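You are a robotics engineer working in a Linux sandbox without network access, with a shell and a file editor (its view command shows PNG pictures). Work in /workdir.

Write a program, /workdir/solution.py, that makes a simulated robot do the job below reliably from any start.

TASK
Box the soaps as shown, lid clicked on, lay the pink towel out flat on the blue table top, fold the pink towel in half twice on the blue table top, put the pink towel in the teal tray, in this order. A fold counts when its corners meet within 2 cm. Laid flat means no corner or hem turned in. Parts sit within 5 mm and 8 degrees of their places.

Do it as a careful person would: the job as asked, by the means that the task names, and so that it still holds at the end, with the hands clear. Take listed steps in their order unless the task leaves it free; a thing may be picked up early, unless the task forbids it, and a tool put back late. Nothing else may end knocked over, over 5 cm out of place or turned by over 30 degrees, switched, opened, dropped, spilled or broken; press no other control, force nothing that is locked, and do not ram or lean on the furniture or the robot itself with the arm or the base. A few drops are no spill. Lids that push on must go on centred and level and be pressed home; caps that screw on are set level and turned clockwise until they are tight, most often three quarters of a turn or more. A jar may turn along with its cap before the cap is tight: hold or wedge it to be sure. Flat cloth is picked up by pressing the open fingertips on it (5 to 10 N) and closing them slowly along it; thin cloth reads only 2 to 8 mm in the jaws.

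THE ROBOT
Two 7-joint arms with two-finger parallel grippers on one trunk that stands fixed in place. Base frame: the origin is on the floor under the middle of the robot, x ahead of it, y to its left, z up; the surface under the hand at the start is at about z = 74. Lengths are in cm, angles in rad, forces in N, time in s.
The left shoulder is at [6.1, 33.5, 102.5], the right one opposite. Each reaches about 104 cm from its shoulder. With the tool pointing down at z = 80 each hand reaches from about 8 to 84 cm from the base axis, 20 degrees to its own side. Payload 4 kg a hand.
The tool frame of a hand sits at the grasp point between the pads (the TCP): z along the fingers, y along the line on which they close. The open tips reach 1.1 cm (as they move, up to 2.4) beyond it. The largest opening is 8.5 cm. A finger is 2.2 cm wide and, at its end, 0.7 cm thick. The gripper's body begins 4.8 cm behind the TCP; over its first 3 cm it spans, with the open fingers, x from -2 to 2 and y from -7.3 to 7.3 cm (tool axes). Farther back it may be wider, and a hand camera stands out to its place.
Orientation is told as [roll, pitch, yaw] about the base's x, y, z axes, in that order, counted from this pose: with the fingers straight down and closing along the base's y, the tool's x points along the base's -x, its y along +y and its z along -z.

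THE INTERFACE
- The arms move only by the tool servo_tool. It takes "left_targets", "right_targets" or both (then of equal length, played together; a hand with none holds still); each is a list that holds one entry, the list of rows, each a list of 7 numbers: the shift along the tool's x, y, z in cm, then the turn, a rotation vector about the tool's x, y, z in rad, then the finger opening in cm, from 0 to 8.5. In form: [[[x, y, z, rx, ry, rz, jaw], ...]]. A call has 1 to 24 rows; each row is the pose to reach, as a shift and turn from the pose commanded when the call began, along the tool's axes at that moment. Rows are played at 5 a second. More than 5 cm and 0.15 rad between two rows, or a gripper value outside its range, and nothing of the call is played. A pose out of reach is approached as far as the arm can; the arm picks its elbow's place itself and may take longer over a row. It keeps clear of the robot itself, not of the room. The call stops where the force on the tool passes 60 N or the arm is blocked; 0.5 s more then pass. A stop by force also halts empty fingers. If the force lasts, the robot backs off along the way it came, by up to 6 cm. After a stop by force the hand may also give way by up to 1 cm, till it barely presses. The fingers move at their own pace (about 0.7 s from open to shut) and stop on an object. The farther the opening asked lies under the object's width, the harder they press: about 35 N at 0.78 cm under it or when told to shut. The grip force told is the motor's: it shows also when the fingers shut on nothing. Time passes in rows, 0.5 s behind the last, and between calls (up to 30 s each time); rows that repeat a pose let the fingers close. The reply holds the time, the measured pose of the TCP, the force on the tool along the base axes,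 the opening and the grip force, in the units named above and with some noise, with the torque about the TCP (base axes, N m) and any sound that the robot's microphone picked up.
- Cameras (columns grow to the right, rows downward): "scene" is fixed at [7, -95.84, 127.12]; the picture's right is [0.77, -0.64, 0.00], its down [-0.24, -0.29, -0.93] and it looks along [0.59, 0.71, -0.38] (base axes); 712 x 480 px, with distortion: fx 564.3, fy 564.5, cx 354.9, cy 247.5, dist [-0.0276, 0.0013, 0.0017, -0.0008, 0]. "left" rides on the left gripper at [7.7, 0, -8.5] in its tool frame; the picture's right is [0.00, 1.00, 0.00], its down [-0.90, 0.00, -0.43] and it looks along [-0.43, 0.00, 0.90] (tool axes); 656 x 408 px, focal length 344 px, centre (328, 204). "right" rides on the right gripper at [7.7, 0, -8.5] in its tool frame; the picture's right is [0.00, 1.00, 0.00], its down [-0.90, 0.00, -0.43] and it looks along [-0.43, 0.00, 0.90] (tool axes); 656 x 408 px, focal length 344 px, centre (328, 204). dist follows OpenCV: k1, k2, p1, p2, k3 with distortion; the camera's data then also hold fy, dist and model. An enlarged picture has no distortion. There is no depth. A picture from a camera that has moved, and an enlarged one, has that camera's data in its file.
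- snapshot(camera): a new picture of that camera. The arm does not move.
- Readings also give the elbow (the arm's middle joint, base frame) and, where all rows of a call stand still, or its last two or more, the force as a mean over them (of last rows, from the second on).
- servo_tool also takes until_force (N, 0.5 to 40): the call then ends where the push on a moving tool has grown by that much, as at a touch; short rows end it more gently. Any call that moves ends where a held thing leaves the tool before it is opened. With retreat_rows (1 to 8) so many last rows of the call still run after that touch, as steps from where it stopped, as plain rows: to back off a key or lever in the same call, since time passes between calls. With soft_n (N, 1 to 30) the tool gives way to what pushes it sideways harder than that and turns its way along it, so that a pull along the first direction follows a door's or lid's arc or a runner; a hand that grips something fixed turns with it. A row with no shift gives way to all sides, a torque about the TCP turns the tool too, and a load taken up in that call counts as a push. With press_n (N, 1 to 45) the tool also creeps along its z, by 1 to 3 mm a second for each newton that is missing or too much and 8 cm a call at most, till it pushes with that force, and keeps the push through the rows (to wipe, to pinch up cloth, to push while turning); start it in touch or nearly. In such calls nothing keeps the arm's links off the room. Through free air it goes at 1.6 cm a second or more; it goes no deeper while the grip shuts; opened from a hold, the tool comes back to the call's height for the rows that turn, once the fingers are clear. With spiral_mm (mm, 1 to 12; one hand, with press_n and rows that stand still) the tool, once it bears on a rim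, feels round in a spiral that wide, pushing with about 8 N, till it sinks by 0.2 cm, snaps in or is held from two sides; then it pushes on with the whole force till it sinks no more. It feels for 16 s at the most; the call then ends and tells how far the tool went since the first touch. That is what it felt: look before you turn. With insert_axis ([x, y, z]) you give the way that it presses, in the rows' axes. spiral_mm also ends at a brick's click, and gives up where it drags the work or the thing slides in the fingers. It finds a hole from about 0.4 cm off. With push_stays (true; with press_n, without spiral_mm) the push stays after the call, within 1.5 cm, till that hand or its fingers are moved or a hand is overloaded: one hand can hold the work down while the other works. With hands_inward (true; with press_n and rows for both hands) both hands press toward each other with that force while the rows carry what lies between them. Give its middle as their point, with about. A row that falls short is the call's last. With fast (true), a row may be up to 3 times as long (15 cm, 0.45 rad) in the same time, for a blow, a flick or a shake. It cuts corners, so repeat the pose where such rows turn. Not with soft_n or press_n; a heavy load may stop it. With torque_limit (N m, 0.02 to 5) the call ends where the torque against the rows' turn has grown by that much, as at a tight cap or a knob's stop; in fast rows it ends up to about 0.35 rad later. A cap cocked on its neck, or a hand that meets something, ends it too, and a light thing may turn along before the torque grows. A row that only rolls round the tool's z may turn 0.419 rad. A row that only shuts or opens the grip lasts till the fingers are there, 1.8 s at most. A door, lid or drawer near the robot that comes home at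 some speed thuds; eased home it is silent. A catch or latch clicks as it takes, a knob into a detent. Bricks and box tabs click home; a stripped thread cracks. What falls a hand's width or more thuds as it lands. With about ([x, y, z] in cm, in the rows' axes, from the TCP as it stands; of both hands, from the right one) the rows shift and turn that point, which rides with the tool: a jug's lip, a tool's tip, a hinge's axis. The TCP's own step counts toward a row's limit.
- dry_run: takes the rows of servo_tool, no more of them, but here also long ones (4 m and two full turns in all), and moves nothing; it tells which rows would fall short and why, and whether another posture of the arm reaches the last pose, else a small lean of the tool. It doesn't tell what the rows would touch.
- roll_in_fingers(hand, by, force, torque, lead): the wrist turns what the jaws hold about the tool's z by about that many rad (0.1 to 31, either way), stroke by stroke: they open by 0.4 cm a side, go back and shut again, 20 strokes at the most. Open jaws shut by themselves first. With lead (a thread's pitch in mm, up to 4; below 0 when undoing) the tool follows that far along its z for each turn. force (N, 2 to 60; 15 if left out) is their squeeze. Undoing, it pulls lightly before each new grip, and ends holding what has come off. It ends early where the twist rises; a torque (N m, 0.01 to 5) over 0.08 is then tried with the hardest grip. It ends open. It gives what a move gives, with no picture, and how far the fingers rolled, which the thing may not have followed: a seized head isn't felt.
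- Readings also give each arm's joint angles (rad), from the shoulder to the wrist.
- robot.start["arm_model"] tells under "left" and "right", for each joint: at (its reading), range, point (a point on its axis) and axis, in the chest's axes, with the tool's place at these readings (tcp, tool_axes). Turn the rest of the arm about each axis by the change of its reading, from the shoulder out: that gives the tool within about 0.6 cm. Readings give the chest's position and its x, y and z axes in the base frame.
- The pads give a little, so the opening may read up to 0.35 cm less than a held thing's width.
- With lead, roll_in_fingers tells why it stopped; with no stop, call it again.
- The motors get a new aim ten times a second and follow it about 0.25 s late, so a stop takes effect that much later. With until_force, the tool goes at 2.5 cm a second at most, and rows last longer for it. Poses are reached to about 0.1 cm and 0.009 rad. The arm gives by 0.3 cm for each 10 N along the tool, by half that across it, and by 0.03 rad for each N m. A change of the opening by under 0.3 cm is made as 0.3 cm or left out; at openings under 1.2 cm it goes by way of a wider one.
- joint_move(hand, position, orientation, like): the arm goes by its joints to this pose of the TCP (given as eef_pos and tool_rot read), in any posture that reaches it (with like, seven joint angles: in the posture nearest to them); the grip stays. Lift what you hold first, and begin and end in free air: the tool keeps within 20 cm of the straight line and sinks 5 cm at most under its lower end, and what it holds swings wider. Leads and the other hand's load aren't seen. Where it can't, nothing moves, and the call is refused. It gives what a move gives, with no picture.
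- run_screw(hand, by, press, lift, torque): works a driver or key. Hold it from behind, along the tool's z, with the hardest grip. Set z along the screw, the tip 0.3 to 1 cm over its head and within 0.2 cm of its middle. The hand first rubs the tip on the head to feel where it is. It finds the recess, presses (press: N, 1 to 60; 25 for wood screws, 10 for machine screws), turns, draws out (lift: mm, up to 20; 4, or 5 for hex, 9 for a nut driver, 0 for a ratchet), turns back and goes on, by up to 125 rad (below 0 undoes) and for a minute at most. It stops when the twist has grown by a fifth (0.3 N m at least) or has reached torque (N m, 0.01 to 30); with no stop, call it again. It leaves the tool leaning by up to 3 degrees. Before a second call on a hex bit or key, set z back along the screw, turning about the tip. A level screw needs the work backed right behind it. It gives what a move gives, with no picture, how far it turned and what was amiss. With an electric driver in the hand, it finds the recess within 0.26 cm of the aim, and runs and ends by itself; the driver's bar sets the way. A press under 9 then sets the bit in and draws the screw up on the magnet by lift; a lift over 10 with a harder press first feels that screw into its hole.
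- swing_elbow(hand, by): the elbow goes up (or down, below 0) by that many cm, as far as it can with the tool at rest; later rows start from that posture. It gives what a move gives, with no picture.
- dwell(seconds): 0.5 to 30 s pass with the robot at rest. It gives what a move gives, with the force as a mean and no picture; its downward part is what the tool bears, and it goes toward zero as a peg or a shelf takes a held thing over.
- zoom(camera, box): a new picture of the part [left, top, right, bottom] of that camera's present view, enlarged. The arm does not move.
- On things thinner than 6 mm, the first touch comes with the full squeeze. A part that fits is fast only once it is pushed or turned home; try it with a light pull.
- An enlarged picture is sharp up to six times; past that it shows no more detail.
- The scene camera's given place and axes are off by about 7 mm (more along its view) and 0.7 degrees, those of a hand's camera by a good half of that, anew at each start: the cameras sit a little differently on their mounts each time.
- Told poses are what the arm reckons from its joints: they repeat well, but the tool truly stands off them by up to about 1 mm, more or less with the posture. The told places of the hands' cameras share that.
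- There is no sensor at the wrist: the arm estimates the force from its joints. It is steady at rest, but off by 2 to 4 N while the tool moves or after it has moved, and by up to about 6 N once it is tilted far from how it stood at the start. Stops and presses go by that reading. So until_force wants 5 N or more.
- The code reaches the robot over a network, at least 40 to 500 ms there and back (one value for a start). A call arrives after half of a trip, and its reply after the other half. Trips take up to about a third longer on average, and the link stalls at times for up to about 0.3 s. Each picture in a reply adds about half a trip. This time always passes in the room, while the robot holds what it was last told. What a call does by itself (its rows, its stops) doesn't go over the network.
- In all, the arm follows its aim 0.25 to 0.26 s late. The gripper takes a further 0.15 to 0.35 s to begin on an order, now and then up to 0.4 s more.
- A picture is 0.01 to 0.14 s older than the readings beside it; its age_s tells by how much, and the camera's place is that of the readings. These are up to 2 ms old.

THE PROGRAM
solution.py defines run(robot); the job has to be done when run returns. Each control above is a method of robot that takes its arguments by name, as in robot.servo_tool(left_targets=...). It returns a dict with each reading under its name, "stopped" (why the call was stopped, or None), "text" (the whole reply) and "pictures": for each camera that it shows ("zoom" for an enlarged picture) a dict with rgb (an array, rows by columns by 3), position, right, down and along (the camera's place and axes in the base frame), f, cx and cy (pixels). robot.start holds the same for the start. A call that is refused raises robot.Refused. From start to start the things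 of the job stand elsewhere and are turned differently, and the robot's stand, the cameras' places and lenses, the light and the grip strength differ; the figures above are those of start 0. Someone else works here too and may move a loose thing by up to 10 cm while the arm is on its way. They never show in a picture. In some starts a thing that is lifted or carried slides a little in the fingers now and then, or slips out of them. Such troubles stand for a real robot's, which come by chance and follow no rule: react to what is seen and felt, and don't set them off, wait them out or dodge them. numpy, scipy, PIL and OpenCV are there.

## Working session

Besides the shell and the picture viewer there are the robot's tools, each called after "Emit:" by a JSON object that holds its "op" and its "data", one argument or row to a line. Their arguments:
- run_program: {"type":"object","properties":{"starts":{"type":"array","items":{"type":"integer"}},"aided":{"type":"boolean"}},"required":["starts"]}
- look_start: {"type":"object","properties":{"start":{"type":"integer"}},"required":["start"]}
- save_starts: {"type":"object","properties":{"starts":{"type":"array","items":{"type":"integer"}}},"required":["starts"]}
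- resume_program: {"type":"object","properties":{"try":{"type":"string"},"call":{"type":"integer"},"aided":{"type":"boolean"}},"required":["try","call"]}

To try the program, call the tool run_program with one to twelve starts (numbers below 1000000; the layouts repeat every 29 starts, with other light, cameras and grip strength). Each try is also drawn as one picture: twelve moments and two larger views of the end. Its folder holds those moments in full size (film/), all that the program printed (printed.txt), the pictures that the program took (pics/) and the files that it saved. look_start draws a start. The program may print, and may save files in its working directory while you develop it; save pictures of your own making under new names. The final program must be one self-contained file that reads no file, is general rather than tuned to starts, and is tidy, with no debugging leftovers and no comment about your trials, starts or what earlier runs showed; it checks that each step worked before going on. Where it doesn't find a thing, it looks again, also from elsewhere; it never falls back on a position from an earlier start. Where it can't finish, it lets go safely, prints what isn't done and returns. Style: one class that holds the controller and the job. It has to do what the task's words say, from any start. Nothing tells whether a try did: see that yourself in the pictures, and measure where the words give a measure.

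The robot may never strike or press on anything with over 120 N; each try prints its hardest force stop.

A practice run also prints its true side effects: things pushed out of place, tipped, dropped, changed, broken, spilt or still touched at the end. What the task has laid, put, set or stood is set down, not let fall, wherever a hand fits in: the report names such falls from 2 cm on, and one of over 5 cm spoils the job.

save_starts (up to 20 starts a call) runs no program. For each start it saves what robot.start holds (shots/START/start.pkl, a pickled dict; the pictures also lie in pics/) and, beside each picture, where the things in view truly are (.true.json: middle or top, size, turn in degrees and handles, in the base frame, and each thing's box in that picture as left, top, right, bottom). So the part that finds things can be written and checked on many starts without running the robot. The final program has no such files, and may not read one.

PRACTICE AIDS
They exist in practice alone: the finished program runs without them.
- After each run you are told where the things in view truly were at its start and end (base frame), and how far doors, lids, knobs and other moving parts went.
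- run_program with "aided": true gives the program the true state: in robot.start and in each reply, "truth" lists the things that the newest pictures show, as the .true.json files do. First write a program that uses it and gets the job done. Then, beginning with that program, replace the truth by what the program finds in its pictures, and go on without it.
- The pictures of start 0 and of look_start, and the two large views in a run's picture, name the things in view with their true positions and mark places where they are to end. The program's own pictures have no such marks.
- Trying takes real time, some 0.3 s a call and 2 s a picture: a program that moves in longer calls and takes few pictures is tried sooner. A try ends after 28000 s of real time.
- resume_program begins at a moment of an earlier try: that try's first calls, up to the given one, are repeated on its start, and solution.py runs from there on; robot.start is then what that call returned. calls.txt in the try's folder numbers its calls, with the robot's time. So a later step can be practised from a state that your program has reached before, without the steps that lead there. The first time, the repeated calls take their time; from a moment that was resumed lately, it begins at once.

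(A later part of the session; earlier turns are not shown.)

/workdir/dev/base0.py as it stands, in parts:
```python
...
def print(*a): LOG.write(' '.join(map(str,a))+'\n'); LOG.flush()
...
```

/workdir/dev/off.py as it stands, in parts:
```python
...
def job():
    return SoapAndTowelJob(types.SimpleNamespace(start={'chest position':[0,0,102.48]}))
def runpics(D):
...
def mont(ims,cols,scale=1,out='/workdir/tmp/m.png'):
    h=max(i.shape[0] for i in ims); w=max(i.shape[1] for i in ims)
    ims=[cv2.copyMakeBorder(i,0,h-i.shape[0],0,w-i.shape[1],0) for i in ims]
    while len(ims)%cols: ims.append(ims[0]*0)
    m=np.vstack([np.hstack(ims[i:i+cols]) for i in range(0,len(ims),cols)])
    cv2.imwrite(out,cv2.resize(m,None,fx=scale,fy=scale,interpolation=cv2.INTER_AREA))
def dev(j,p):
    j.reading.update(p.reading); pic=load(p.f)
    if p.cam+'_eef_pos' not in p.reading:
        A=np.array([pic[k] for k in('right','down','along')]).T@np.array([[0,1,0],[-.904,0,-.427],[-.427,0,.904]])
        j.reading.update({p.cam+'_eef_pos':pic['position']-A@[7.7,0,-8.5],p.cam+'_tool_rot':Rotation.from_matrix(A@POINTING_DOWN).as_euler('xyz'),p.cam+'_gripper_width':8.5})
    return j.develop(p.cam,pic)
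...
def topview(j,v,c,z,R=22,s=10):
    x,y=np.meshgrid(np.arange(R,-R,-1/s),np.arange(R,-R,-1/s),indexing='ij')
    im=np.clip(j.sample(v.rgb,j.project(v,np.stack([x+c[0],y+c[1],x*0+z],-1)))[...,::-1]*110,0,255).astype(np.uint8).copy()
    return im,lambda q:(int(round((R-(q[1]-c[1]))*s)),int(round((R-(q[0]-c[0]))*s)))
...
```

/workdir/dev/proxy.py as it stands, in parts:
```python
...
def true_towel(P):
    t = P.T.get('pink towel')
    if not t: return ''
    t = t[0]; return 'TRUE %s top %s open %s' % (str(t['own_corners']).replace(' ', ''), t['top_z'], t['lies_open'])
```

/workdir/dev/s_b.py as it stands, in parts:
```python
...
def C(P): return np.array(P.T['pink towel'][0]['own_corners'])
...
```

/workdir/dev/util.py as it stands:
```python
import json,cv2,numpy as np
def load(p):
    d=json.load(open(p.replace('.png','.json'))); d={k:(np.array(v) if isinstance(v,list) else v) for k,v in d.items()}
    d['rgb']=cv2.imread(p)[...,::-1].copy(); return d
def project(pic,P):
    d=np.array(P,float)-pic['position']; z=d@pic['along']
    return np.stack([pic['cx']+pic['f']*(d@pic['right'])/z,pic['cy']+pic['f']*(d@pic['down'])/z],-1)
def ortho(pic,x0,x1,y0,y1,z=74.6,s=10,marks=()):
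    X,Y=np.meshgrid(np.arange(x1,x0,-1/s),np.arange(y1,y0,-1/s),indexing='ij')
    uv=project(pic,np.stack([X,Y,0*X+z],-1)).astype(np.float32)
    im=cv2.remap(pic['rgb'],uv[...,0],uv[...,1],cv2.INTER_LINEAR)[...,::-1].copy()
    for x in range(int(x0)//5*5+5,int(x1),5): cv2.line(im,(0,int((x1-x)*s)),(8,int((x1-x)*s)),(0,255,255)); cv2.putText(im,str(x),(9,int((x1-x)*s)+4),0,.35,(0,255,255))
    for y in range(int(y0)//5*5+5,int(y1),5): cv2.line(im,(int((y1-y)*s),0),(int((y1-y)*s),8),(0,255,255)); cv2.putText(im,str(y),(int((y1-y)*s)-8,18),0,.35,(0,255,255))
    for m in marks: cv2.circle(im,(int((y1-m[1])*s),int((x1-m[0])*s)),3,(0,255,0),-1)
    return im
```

```bash
cd /workdir; cat dev/off.py dev/qc.py dev/tv.py; ls runs | tail -45 | tr '\n' ' '; nproc
```

```text
import sys,glob,time,pickle,types,os,json; sys.path.insert(0,'/workdir/dev')
import os as _o; _o.path.exists("/workdir/tmp/m.png") and _o.remove("/workdir/tmp/m.png")
from util import load
_F=[f for f in sorted(glob.glob('/workdir/src/*.py'))]
exec(''.join(open(f).read() for f in _F))
def job():
    return SoapAndTowelJob(types.SimpleNamespace(start={'chest position':[0,0,102.48]}))
def runpics(D):
    S=pickle.load(open(D+'/shots.pkl','rb')); F=sorted(glob.glob(D+'/pics/*.png')); out=[]
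    k=0
    for s in S:
        for c in sorted(s['cams']):
            f=F[k]; k+=1
            assert c in f,(c,f)
            out.append(Record(f=f,cam=c,truth=s['truth'],reading=s['reading'],n=s['n']))
    return out
COL={'pink':(180,100,255),'blue':(160,80,30),'teal':(200,200,0),'green':(0,200,0),'yellow':(0,220,255),'white':(255,255,255)}
def labels(v):
    im=np.zeros(v.rgb.shape,np.uint8)
    for c,m in v.masks.items(): im[m]=COL[c]
    im[v.hidden]=im[v.hidden]//2+np.array([0,0,80],np.uint8); return im
def bgr(v): return np.clip(v.rgb[...,::-1]*100,0,255).astype(np.uint8).copy()
def mont(ims,cols,scale=1,out='/workdir/tmp/m.png'):
    h=max(i.shape[0] for i in ims); w=max(i.shape[1] for i in ims)
    ims=[cv2.copyMakeBorder(i,0,h-i.shape[0],0,w-i.shape[1],0) for i in ims]
    while len(ims)%cols: ims.append(ims[0]*0)
    m=np.vstack([np.hstack(ims[i:i+cols]) for i in range(0,len(ims),cols)])
    cv2.imwrite(out,cv2.resize(m,None,fx=scale,fy=scale,interpolation=cv2.INTER_AREA))
def dev(j,p):
    j.reading.update(p.reading); pic=load(p.f)
    if p.cam+'_eef_pos' not in p.reading:
        A=np.array([pic[k] for k in('right','down','along')]).T@np.array([[0,1,0],[-.904,0,-.427],[-.427,0,.904]])
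        j.reading.update({p.cam+'_eef_pos':pic['position']-A@[7.7,0,-8.5],p.cam+'_tool_rot':Rotation.from_matrix(A@POINTING_DOWN).as_euler('xyz'),p.cam+'_gripper_width':8.5})
    return j.develop(p.cam,pic)
NAME={'soap dish':'dish','soap dish lid':'lid','drain grid':'grid','green soap':'soap','teal tray':'tray'}
def truths(P):
    T={}
    for p in P:
        for t in p.truth or []:
            if t['name'] in NAME: T[(NAME[t['name']],tuple(t['centre']))]=t
    return [Record(kind=k,frame=lying(c,math.radians(t['yaw'])),true=np.array([c[0],c[1],math.radians(t['yaw'])])) for (k,c),t in T.items()]
def err(t): return np.round([*(t.frame[:2,3]-t.true[:2]),math.degrees(nearest(yaw_of(t.frame)-t.true[2],0,PI))],2).tolist()
def draw(j,v,things,im=None,s=1):
    im=bgr(v) if im is None else im
    im=cv2.resize(im,None,fx=s,fy=s,interpolation=cv2.INTER_CUBIC)
    for t in things:
        for pc in KINDS[t.kind].pieces:
            h=cv2.convexHull(((j.project(v,carry(t.frame,pc))+.5)*s-.5).astype(np.float32))
            cv2.polylines(im,[np.clip(h*16,-1e5,1e5).astype(np.int32)],True,(0,0,255),1,cv2.LINE_AA,4)
    c,_=cv2.findContours(cv2.resize(v.hidden,None,fx=s,fy=s),0,1); cv2.drawContours(im,c,-1,(0,255,0),1)
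    return im
def restore(D,name='boxed'):
    P=runpics(D); j=job(); vars(j).update(pickle.load(open(D+'/'+name+'.pkl','rb'))); return j,P
def topview(j,v,c,z,R=22,s=10):
    x,y=np.meshgrid(np.arange(R,-R,-1/s),np.arange(R,-R,-1/s),indexing='ij')
    im=np.clip(j.sample(v.rgb,j.project(v,np.stack([x+c[0],y+c[1],x*0+z],-1)))[...,::-1]*110,0,255).astype(np.uint8).copy()
    return im,lambda q:(int(round((R-(q[1]-c[1]))*s)),int(round((R-(q[0]-c[0]))*s)))
def show_towel(j,v,tw,C=None,z=75,R=22,s=10):
    im,px=topview(j,v,tw.area.mean(0),z,R,s)
    for q in tw.outline[::3]: cv2.circle(im,px(q),1,(255,255,0),-1)
    for k in tw.stripes: cv2.circle(im,px(tw.outline[k]),5,(255,0,0),2)
    H=j.long_hems(tw)
    for h in H[:1]:
        for k in h.ends: cv2.arrowedLine(im,px(tw.outline[k]),px(tw.outline[k]+3*tw.inward[k]),(0,0,255),2)
    cv2.putText(im,' '.join('%.1f'%h.score for h in H),(5,15),0,0.5,(255,255,255))
    for i,q in enumerate(C if C is not None else []): cv2.circle(im,px(q),3,(0,255,0),-1); cv2.putText(im,'%d'%i,px(q),0,0.45,(0,255,255))
    return im
exec(open('/workdir/dev/off.py').read())
for D in [d for a in sys.argv[1:] for d in sorted(glob.glob('/workdir/runs/%s*'%a))]:
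    st=D.split('_')[-1]; f=sorted(glob.glob('/workdir/runs/*_%s/boxed.pkl'%st),key=lambda f:(os.path.getsize(f)>0,f.startswith(D),f))[-1]
    j=job(); vars(j).update(pickle.load(open(f,'rb'))); G={}
    for p in runpics(D):
        t=[t for t in p.truth or [] if t['name']=='pink towel']
        if not t or p.cam!='left' or p.n==0 or 'left_eef_pos' not in p.reading or p.reading['left_eef_pos'][2]<109 or t[0]['lies_open']<0.7: continue
        G.setdefault(str(t[0]['own_corners']),[t[0],[]])[1].append(dev(j,p))
    for t,vs in G.values():
        cells=j.cells((j.table.near-4,-60),(j.table.near+52,j.table.left),74.5); tw=j.trace_towel(vs,cells); q=j.quadrangle(tw)
        C=np.array(t['own_corners'])[:,:2]; k=np.linalg.norm(q.corners[:,None]-C,axis=2).argmin(1); C=C[k]
        r=lambda a:str(np.round(a,1).tolist()).replace(' ','')
        print(D[-11:],t['lies_open'],t['top_z'],len(vs),tw.unseen is None,'err',r(q.corners-C),'sides',r(q.sides),'true',r(np.linalg.norm(np.roll(C,-1,0)-C,axis=1)),'gap',r(q.gaps),'bend',r(q.bends),r(q.stray))
exec(open('/workdir/dev/off.py').read())
# tv.py statefile runs... : top views of the towel in the overhead pictures
ims=[]; R=int(os.environ.get('R',24)); s=int(os.environ.get('S',9)); last=int(os.environ.get('N',99))
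for D in [d for a in sys.argv[1:] for d in sorted(glob.glob('/workdir/runs/%s*'%a))]:
    st=D.split('_')[-1]; f=sorted(glob.glob('/workdir/runs/*_%s/boxed.pkl'%st),key=lambda f:(os.path.getsize(f)>0,f.startswith(D),f))[-1]
    j=job(); vars(j).update(pickle.load(open(f,'rb'))); own=[]
    for p in runpics(D):
        t=[t for t in p.truth or [] if t['name']=='pink towel']
        if p.cam!='left' or p.n==0 or 'left_eef_pos' not in p.reading or p.reading['left_eef_pos'][2]<109: continue
        v=dev(j,p); cells=j.cells((j.table.near-4,-60),(j.table.near+52,j.table.left),74.5); tw=j.trace_towel([v],cells)
        if tw is None: continue
        im=show_towel(j,v,tw,t[0]['own_corners'] if t else None,74.5,R,s); cv2.putText(im,'%s #%d %s'%(D[-11:],p.n,t[0]['lies_open'] if t else ''),(5,35),0,0.5,(255,255,255)); own.append(im)
    ims+=own[-last:]
mont(ims,min(len(ims),int(os.environ.get('C',4))),1)
010_start93 011_start93 012_start93 013_start93 014_start93 015_start93 016_start93 017_start93 018_start0 018_start1 018_start2 018_start3 019_start0 019_start4 020_start0 021_start1 021_start2 021_start3 021_start4 022_start1 022_start2 022_start3 022_start4 023_start1 023_start2 023_start3 023_start4 024_start1 025_start1 026_start35 026_start6 026_start64 026_start93 027_start2 028_start2 029_start2 030_start2 031_start0 031_start5 031_start6 031_start7 032_start35 032_start6 032_start64 032_start93 2
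```

```bash
cd /workdir; S=6 R=25 C=6 python3 dev/tv.py 024 027 031_start5 031_start7 032_start64 2>&1 | tail -3; python3 -c "
from PIL import Image; print(Image.open('/workdir/tmp/m.png').size)"
```

```text
(1800, 2400)
```

View /workdir/tmp/m.png

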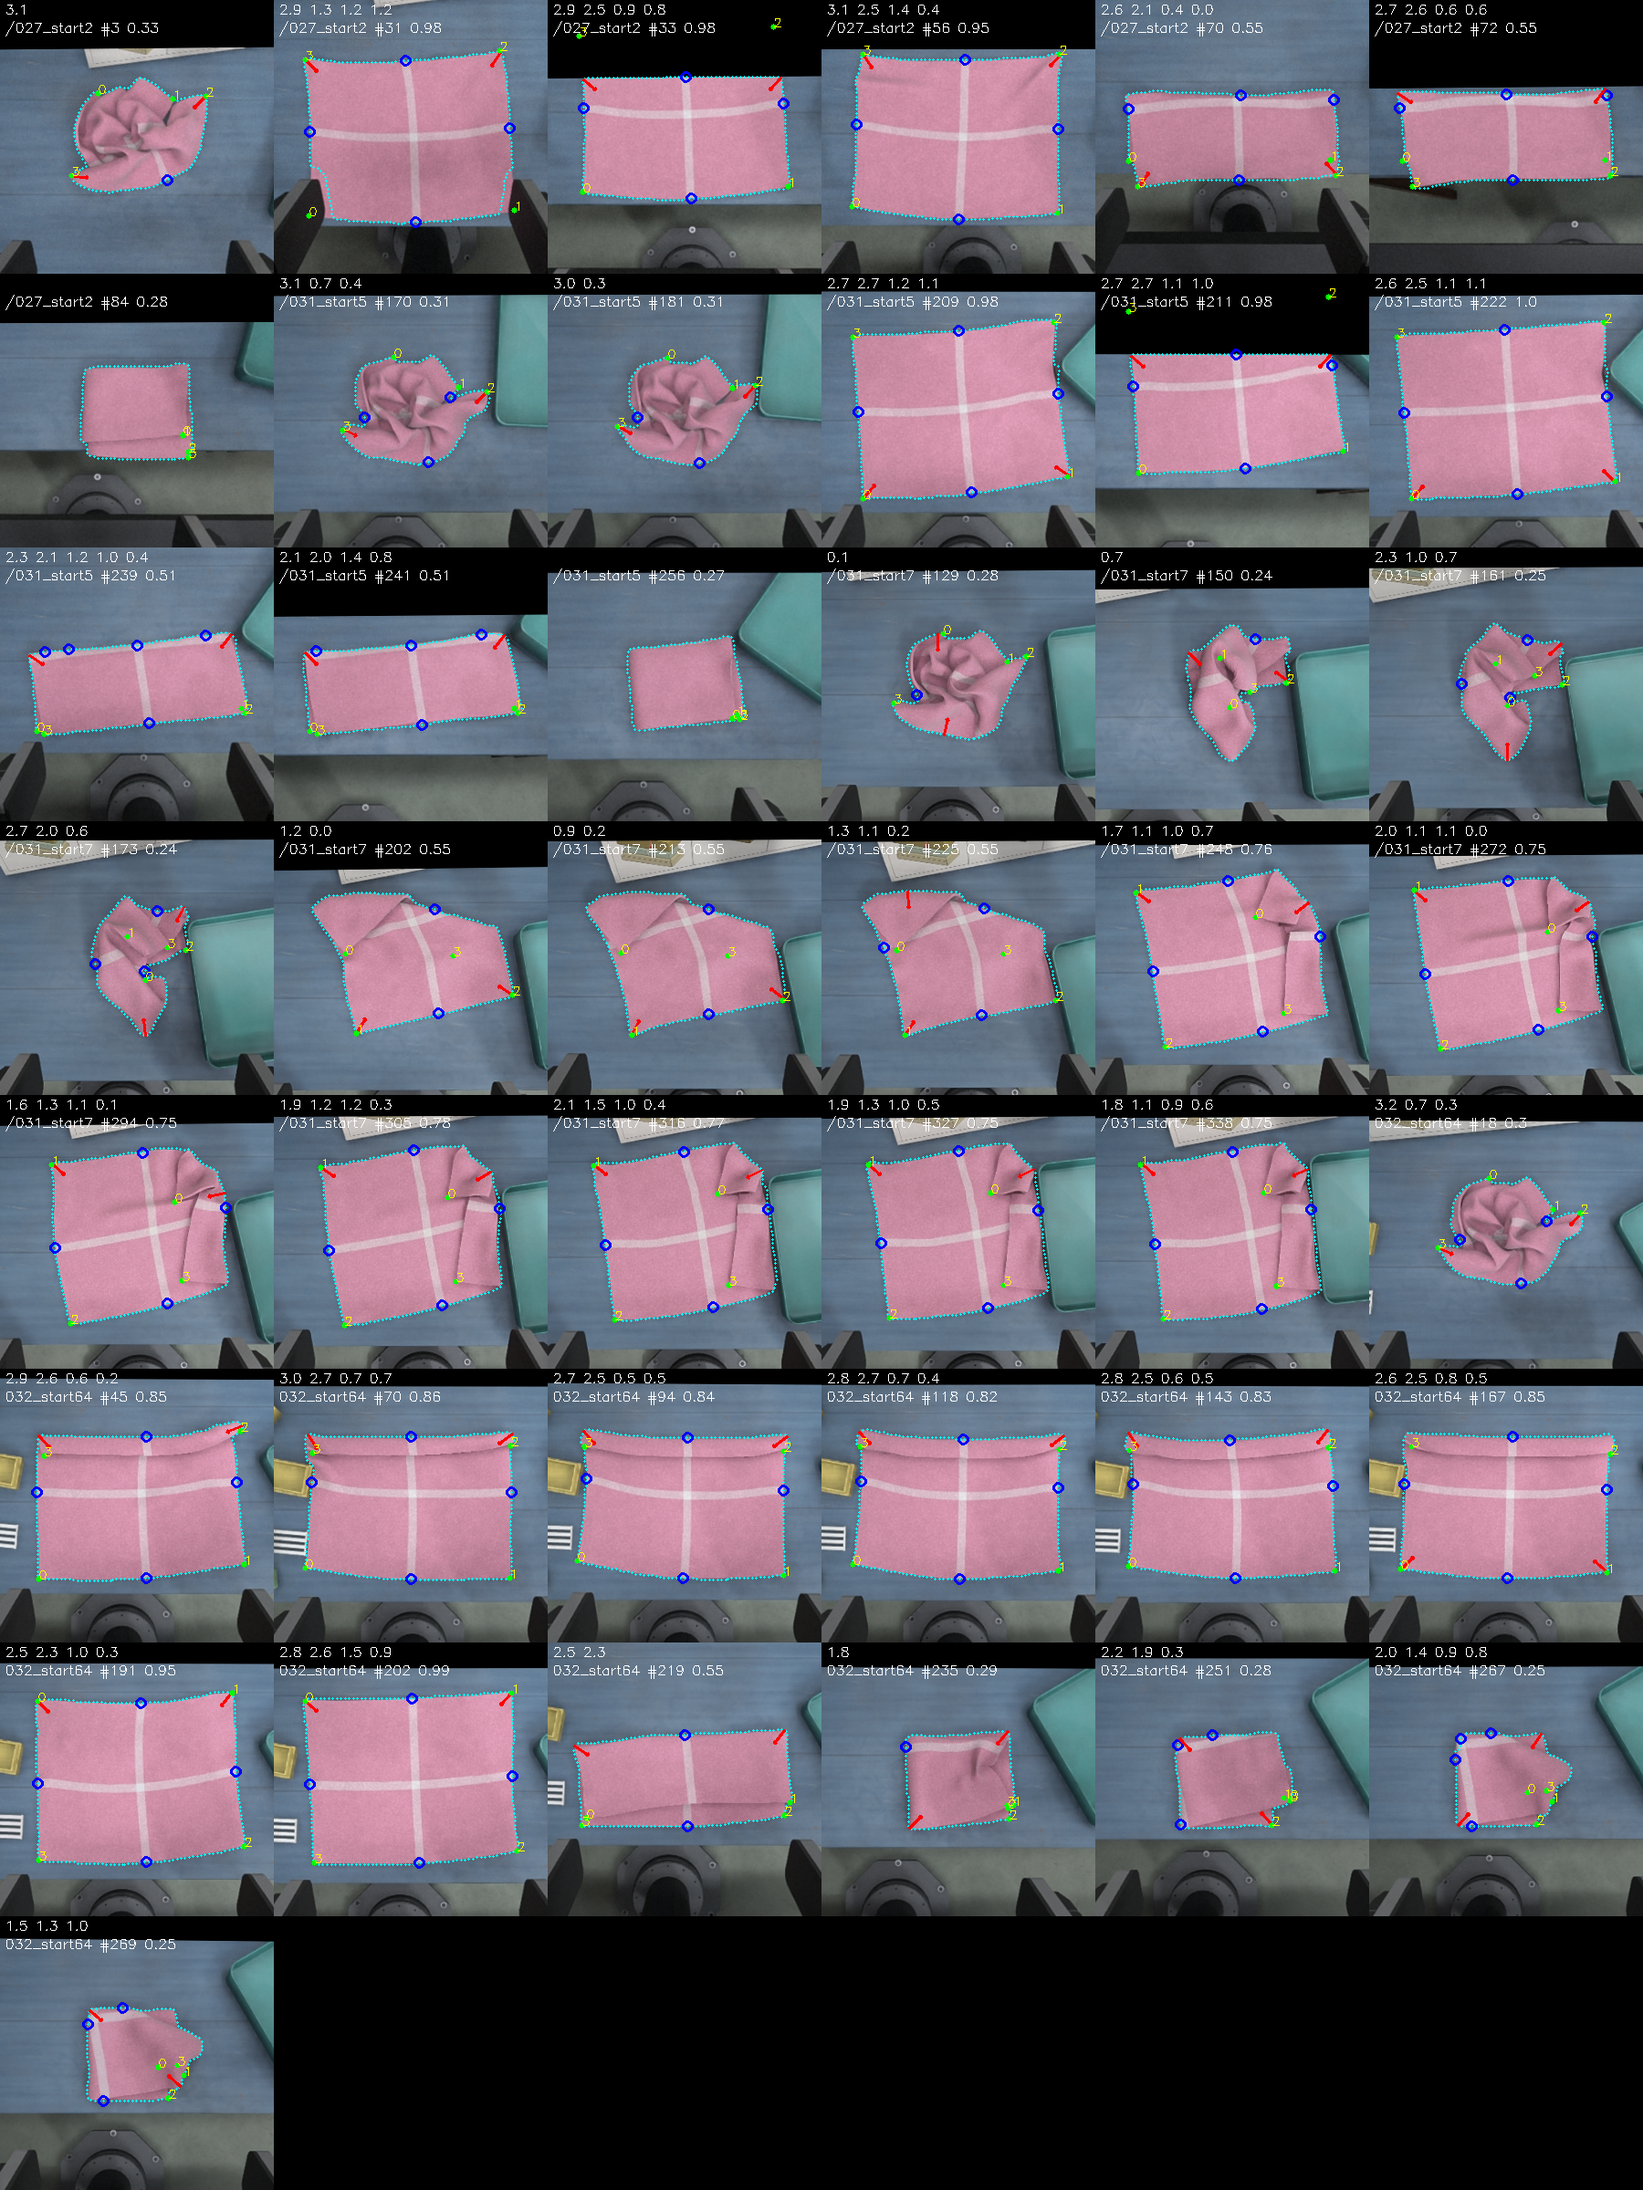

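```bash
cd /workdir; cat > tmp/q.py <<'EOF'
exec(open('/workdir/dev/off.py').read())
ims=[]
for D in sorted(glob.glob('/workdir/runs/032*'))+['/workdir/runs/031_start5']:
    j=job(); vars(j).update(pickle.load(open(D+'/boxed.pkl','rb'))); got=set()
    for p in runpics(D):
        t=[t for t in p.truth or [] if t['name']=='pink towel']
        if not t or p.cam!='left' or p.n<60 or p.reading['left_eef_pos'][2]<109: continue
        o=t[0]['lies_open']; k='h' if .45<o<.6 else 'q' if o<.36 and 'h' in got else None
        if k is None or k in got: continue
        got.add(k); C=np.array(t[0]['own_corners']); v=dev(j,p)
        c=C[:,:2].mean(0)+([7,0] if k=='h' else [7,9]); im,px=topview(j,v,c,75.5,21 if k=='h' else 14,9 if k=='h' else 13.5)
        im=np.clip((im.astype(float)-90)*2.0,0,255).astype(np.uint8)
        for i,q in enumerate(C): cv2.circle(im,px(q),2,(0,255,0),-1)
        cv2.putText(im,'%s top %s'%(D[-11:],t[0]['top_z']),(5,15),0,.5,(255,255,255)); ims.append((k,im))
mont([i for k,i in ims if k=='h']+[i for k,i in ims if k=='q'],5)
EOF
python3 tmp/q.py
```

```text
(no output)
```

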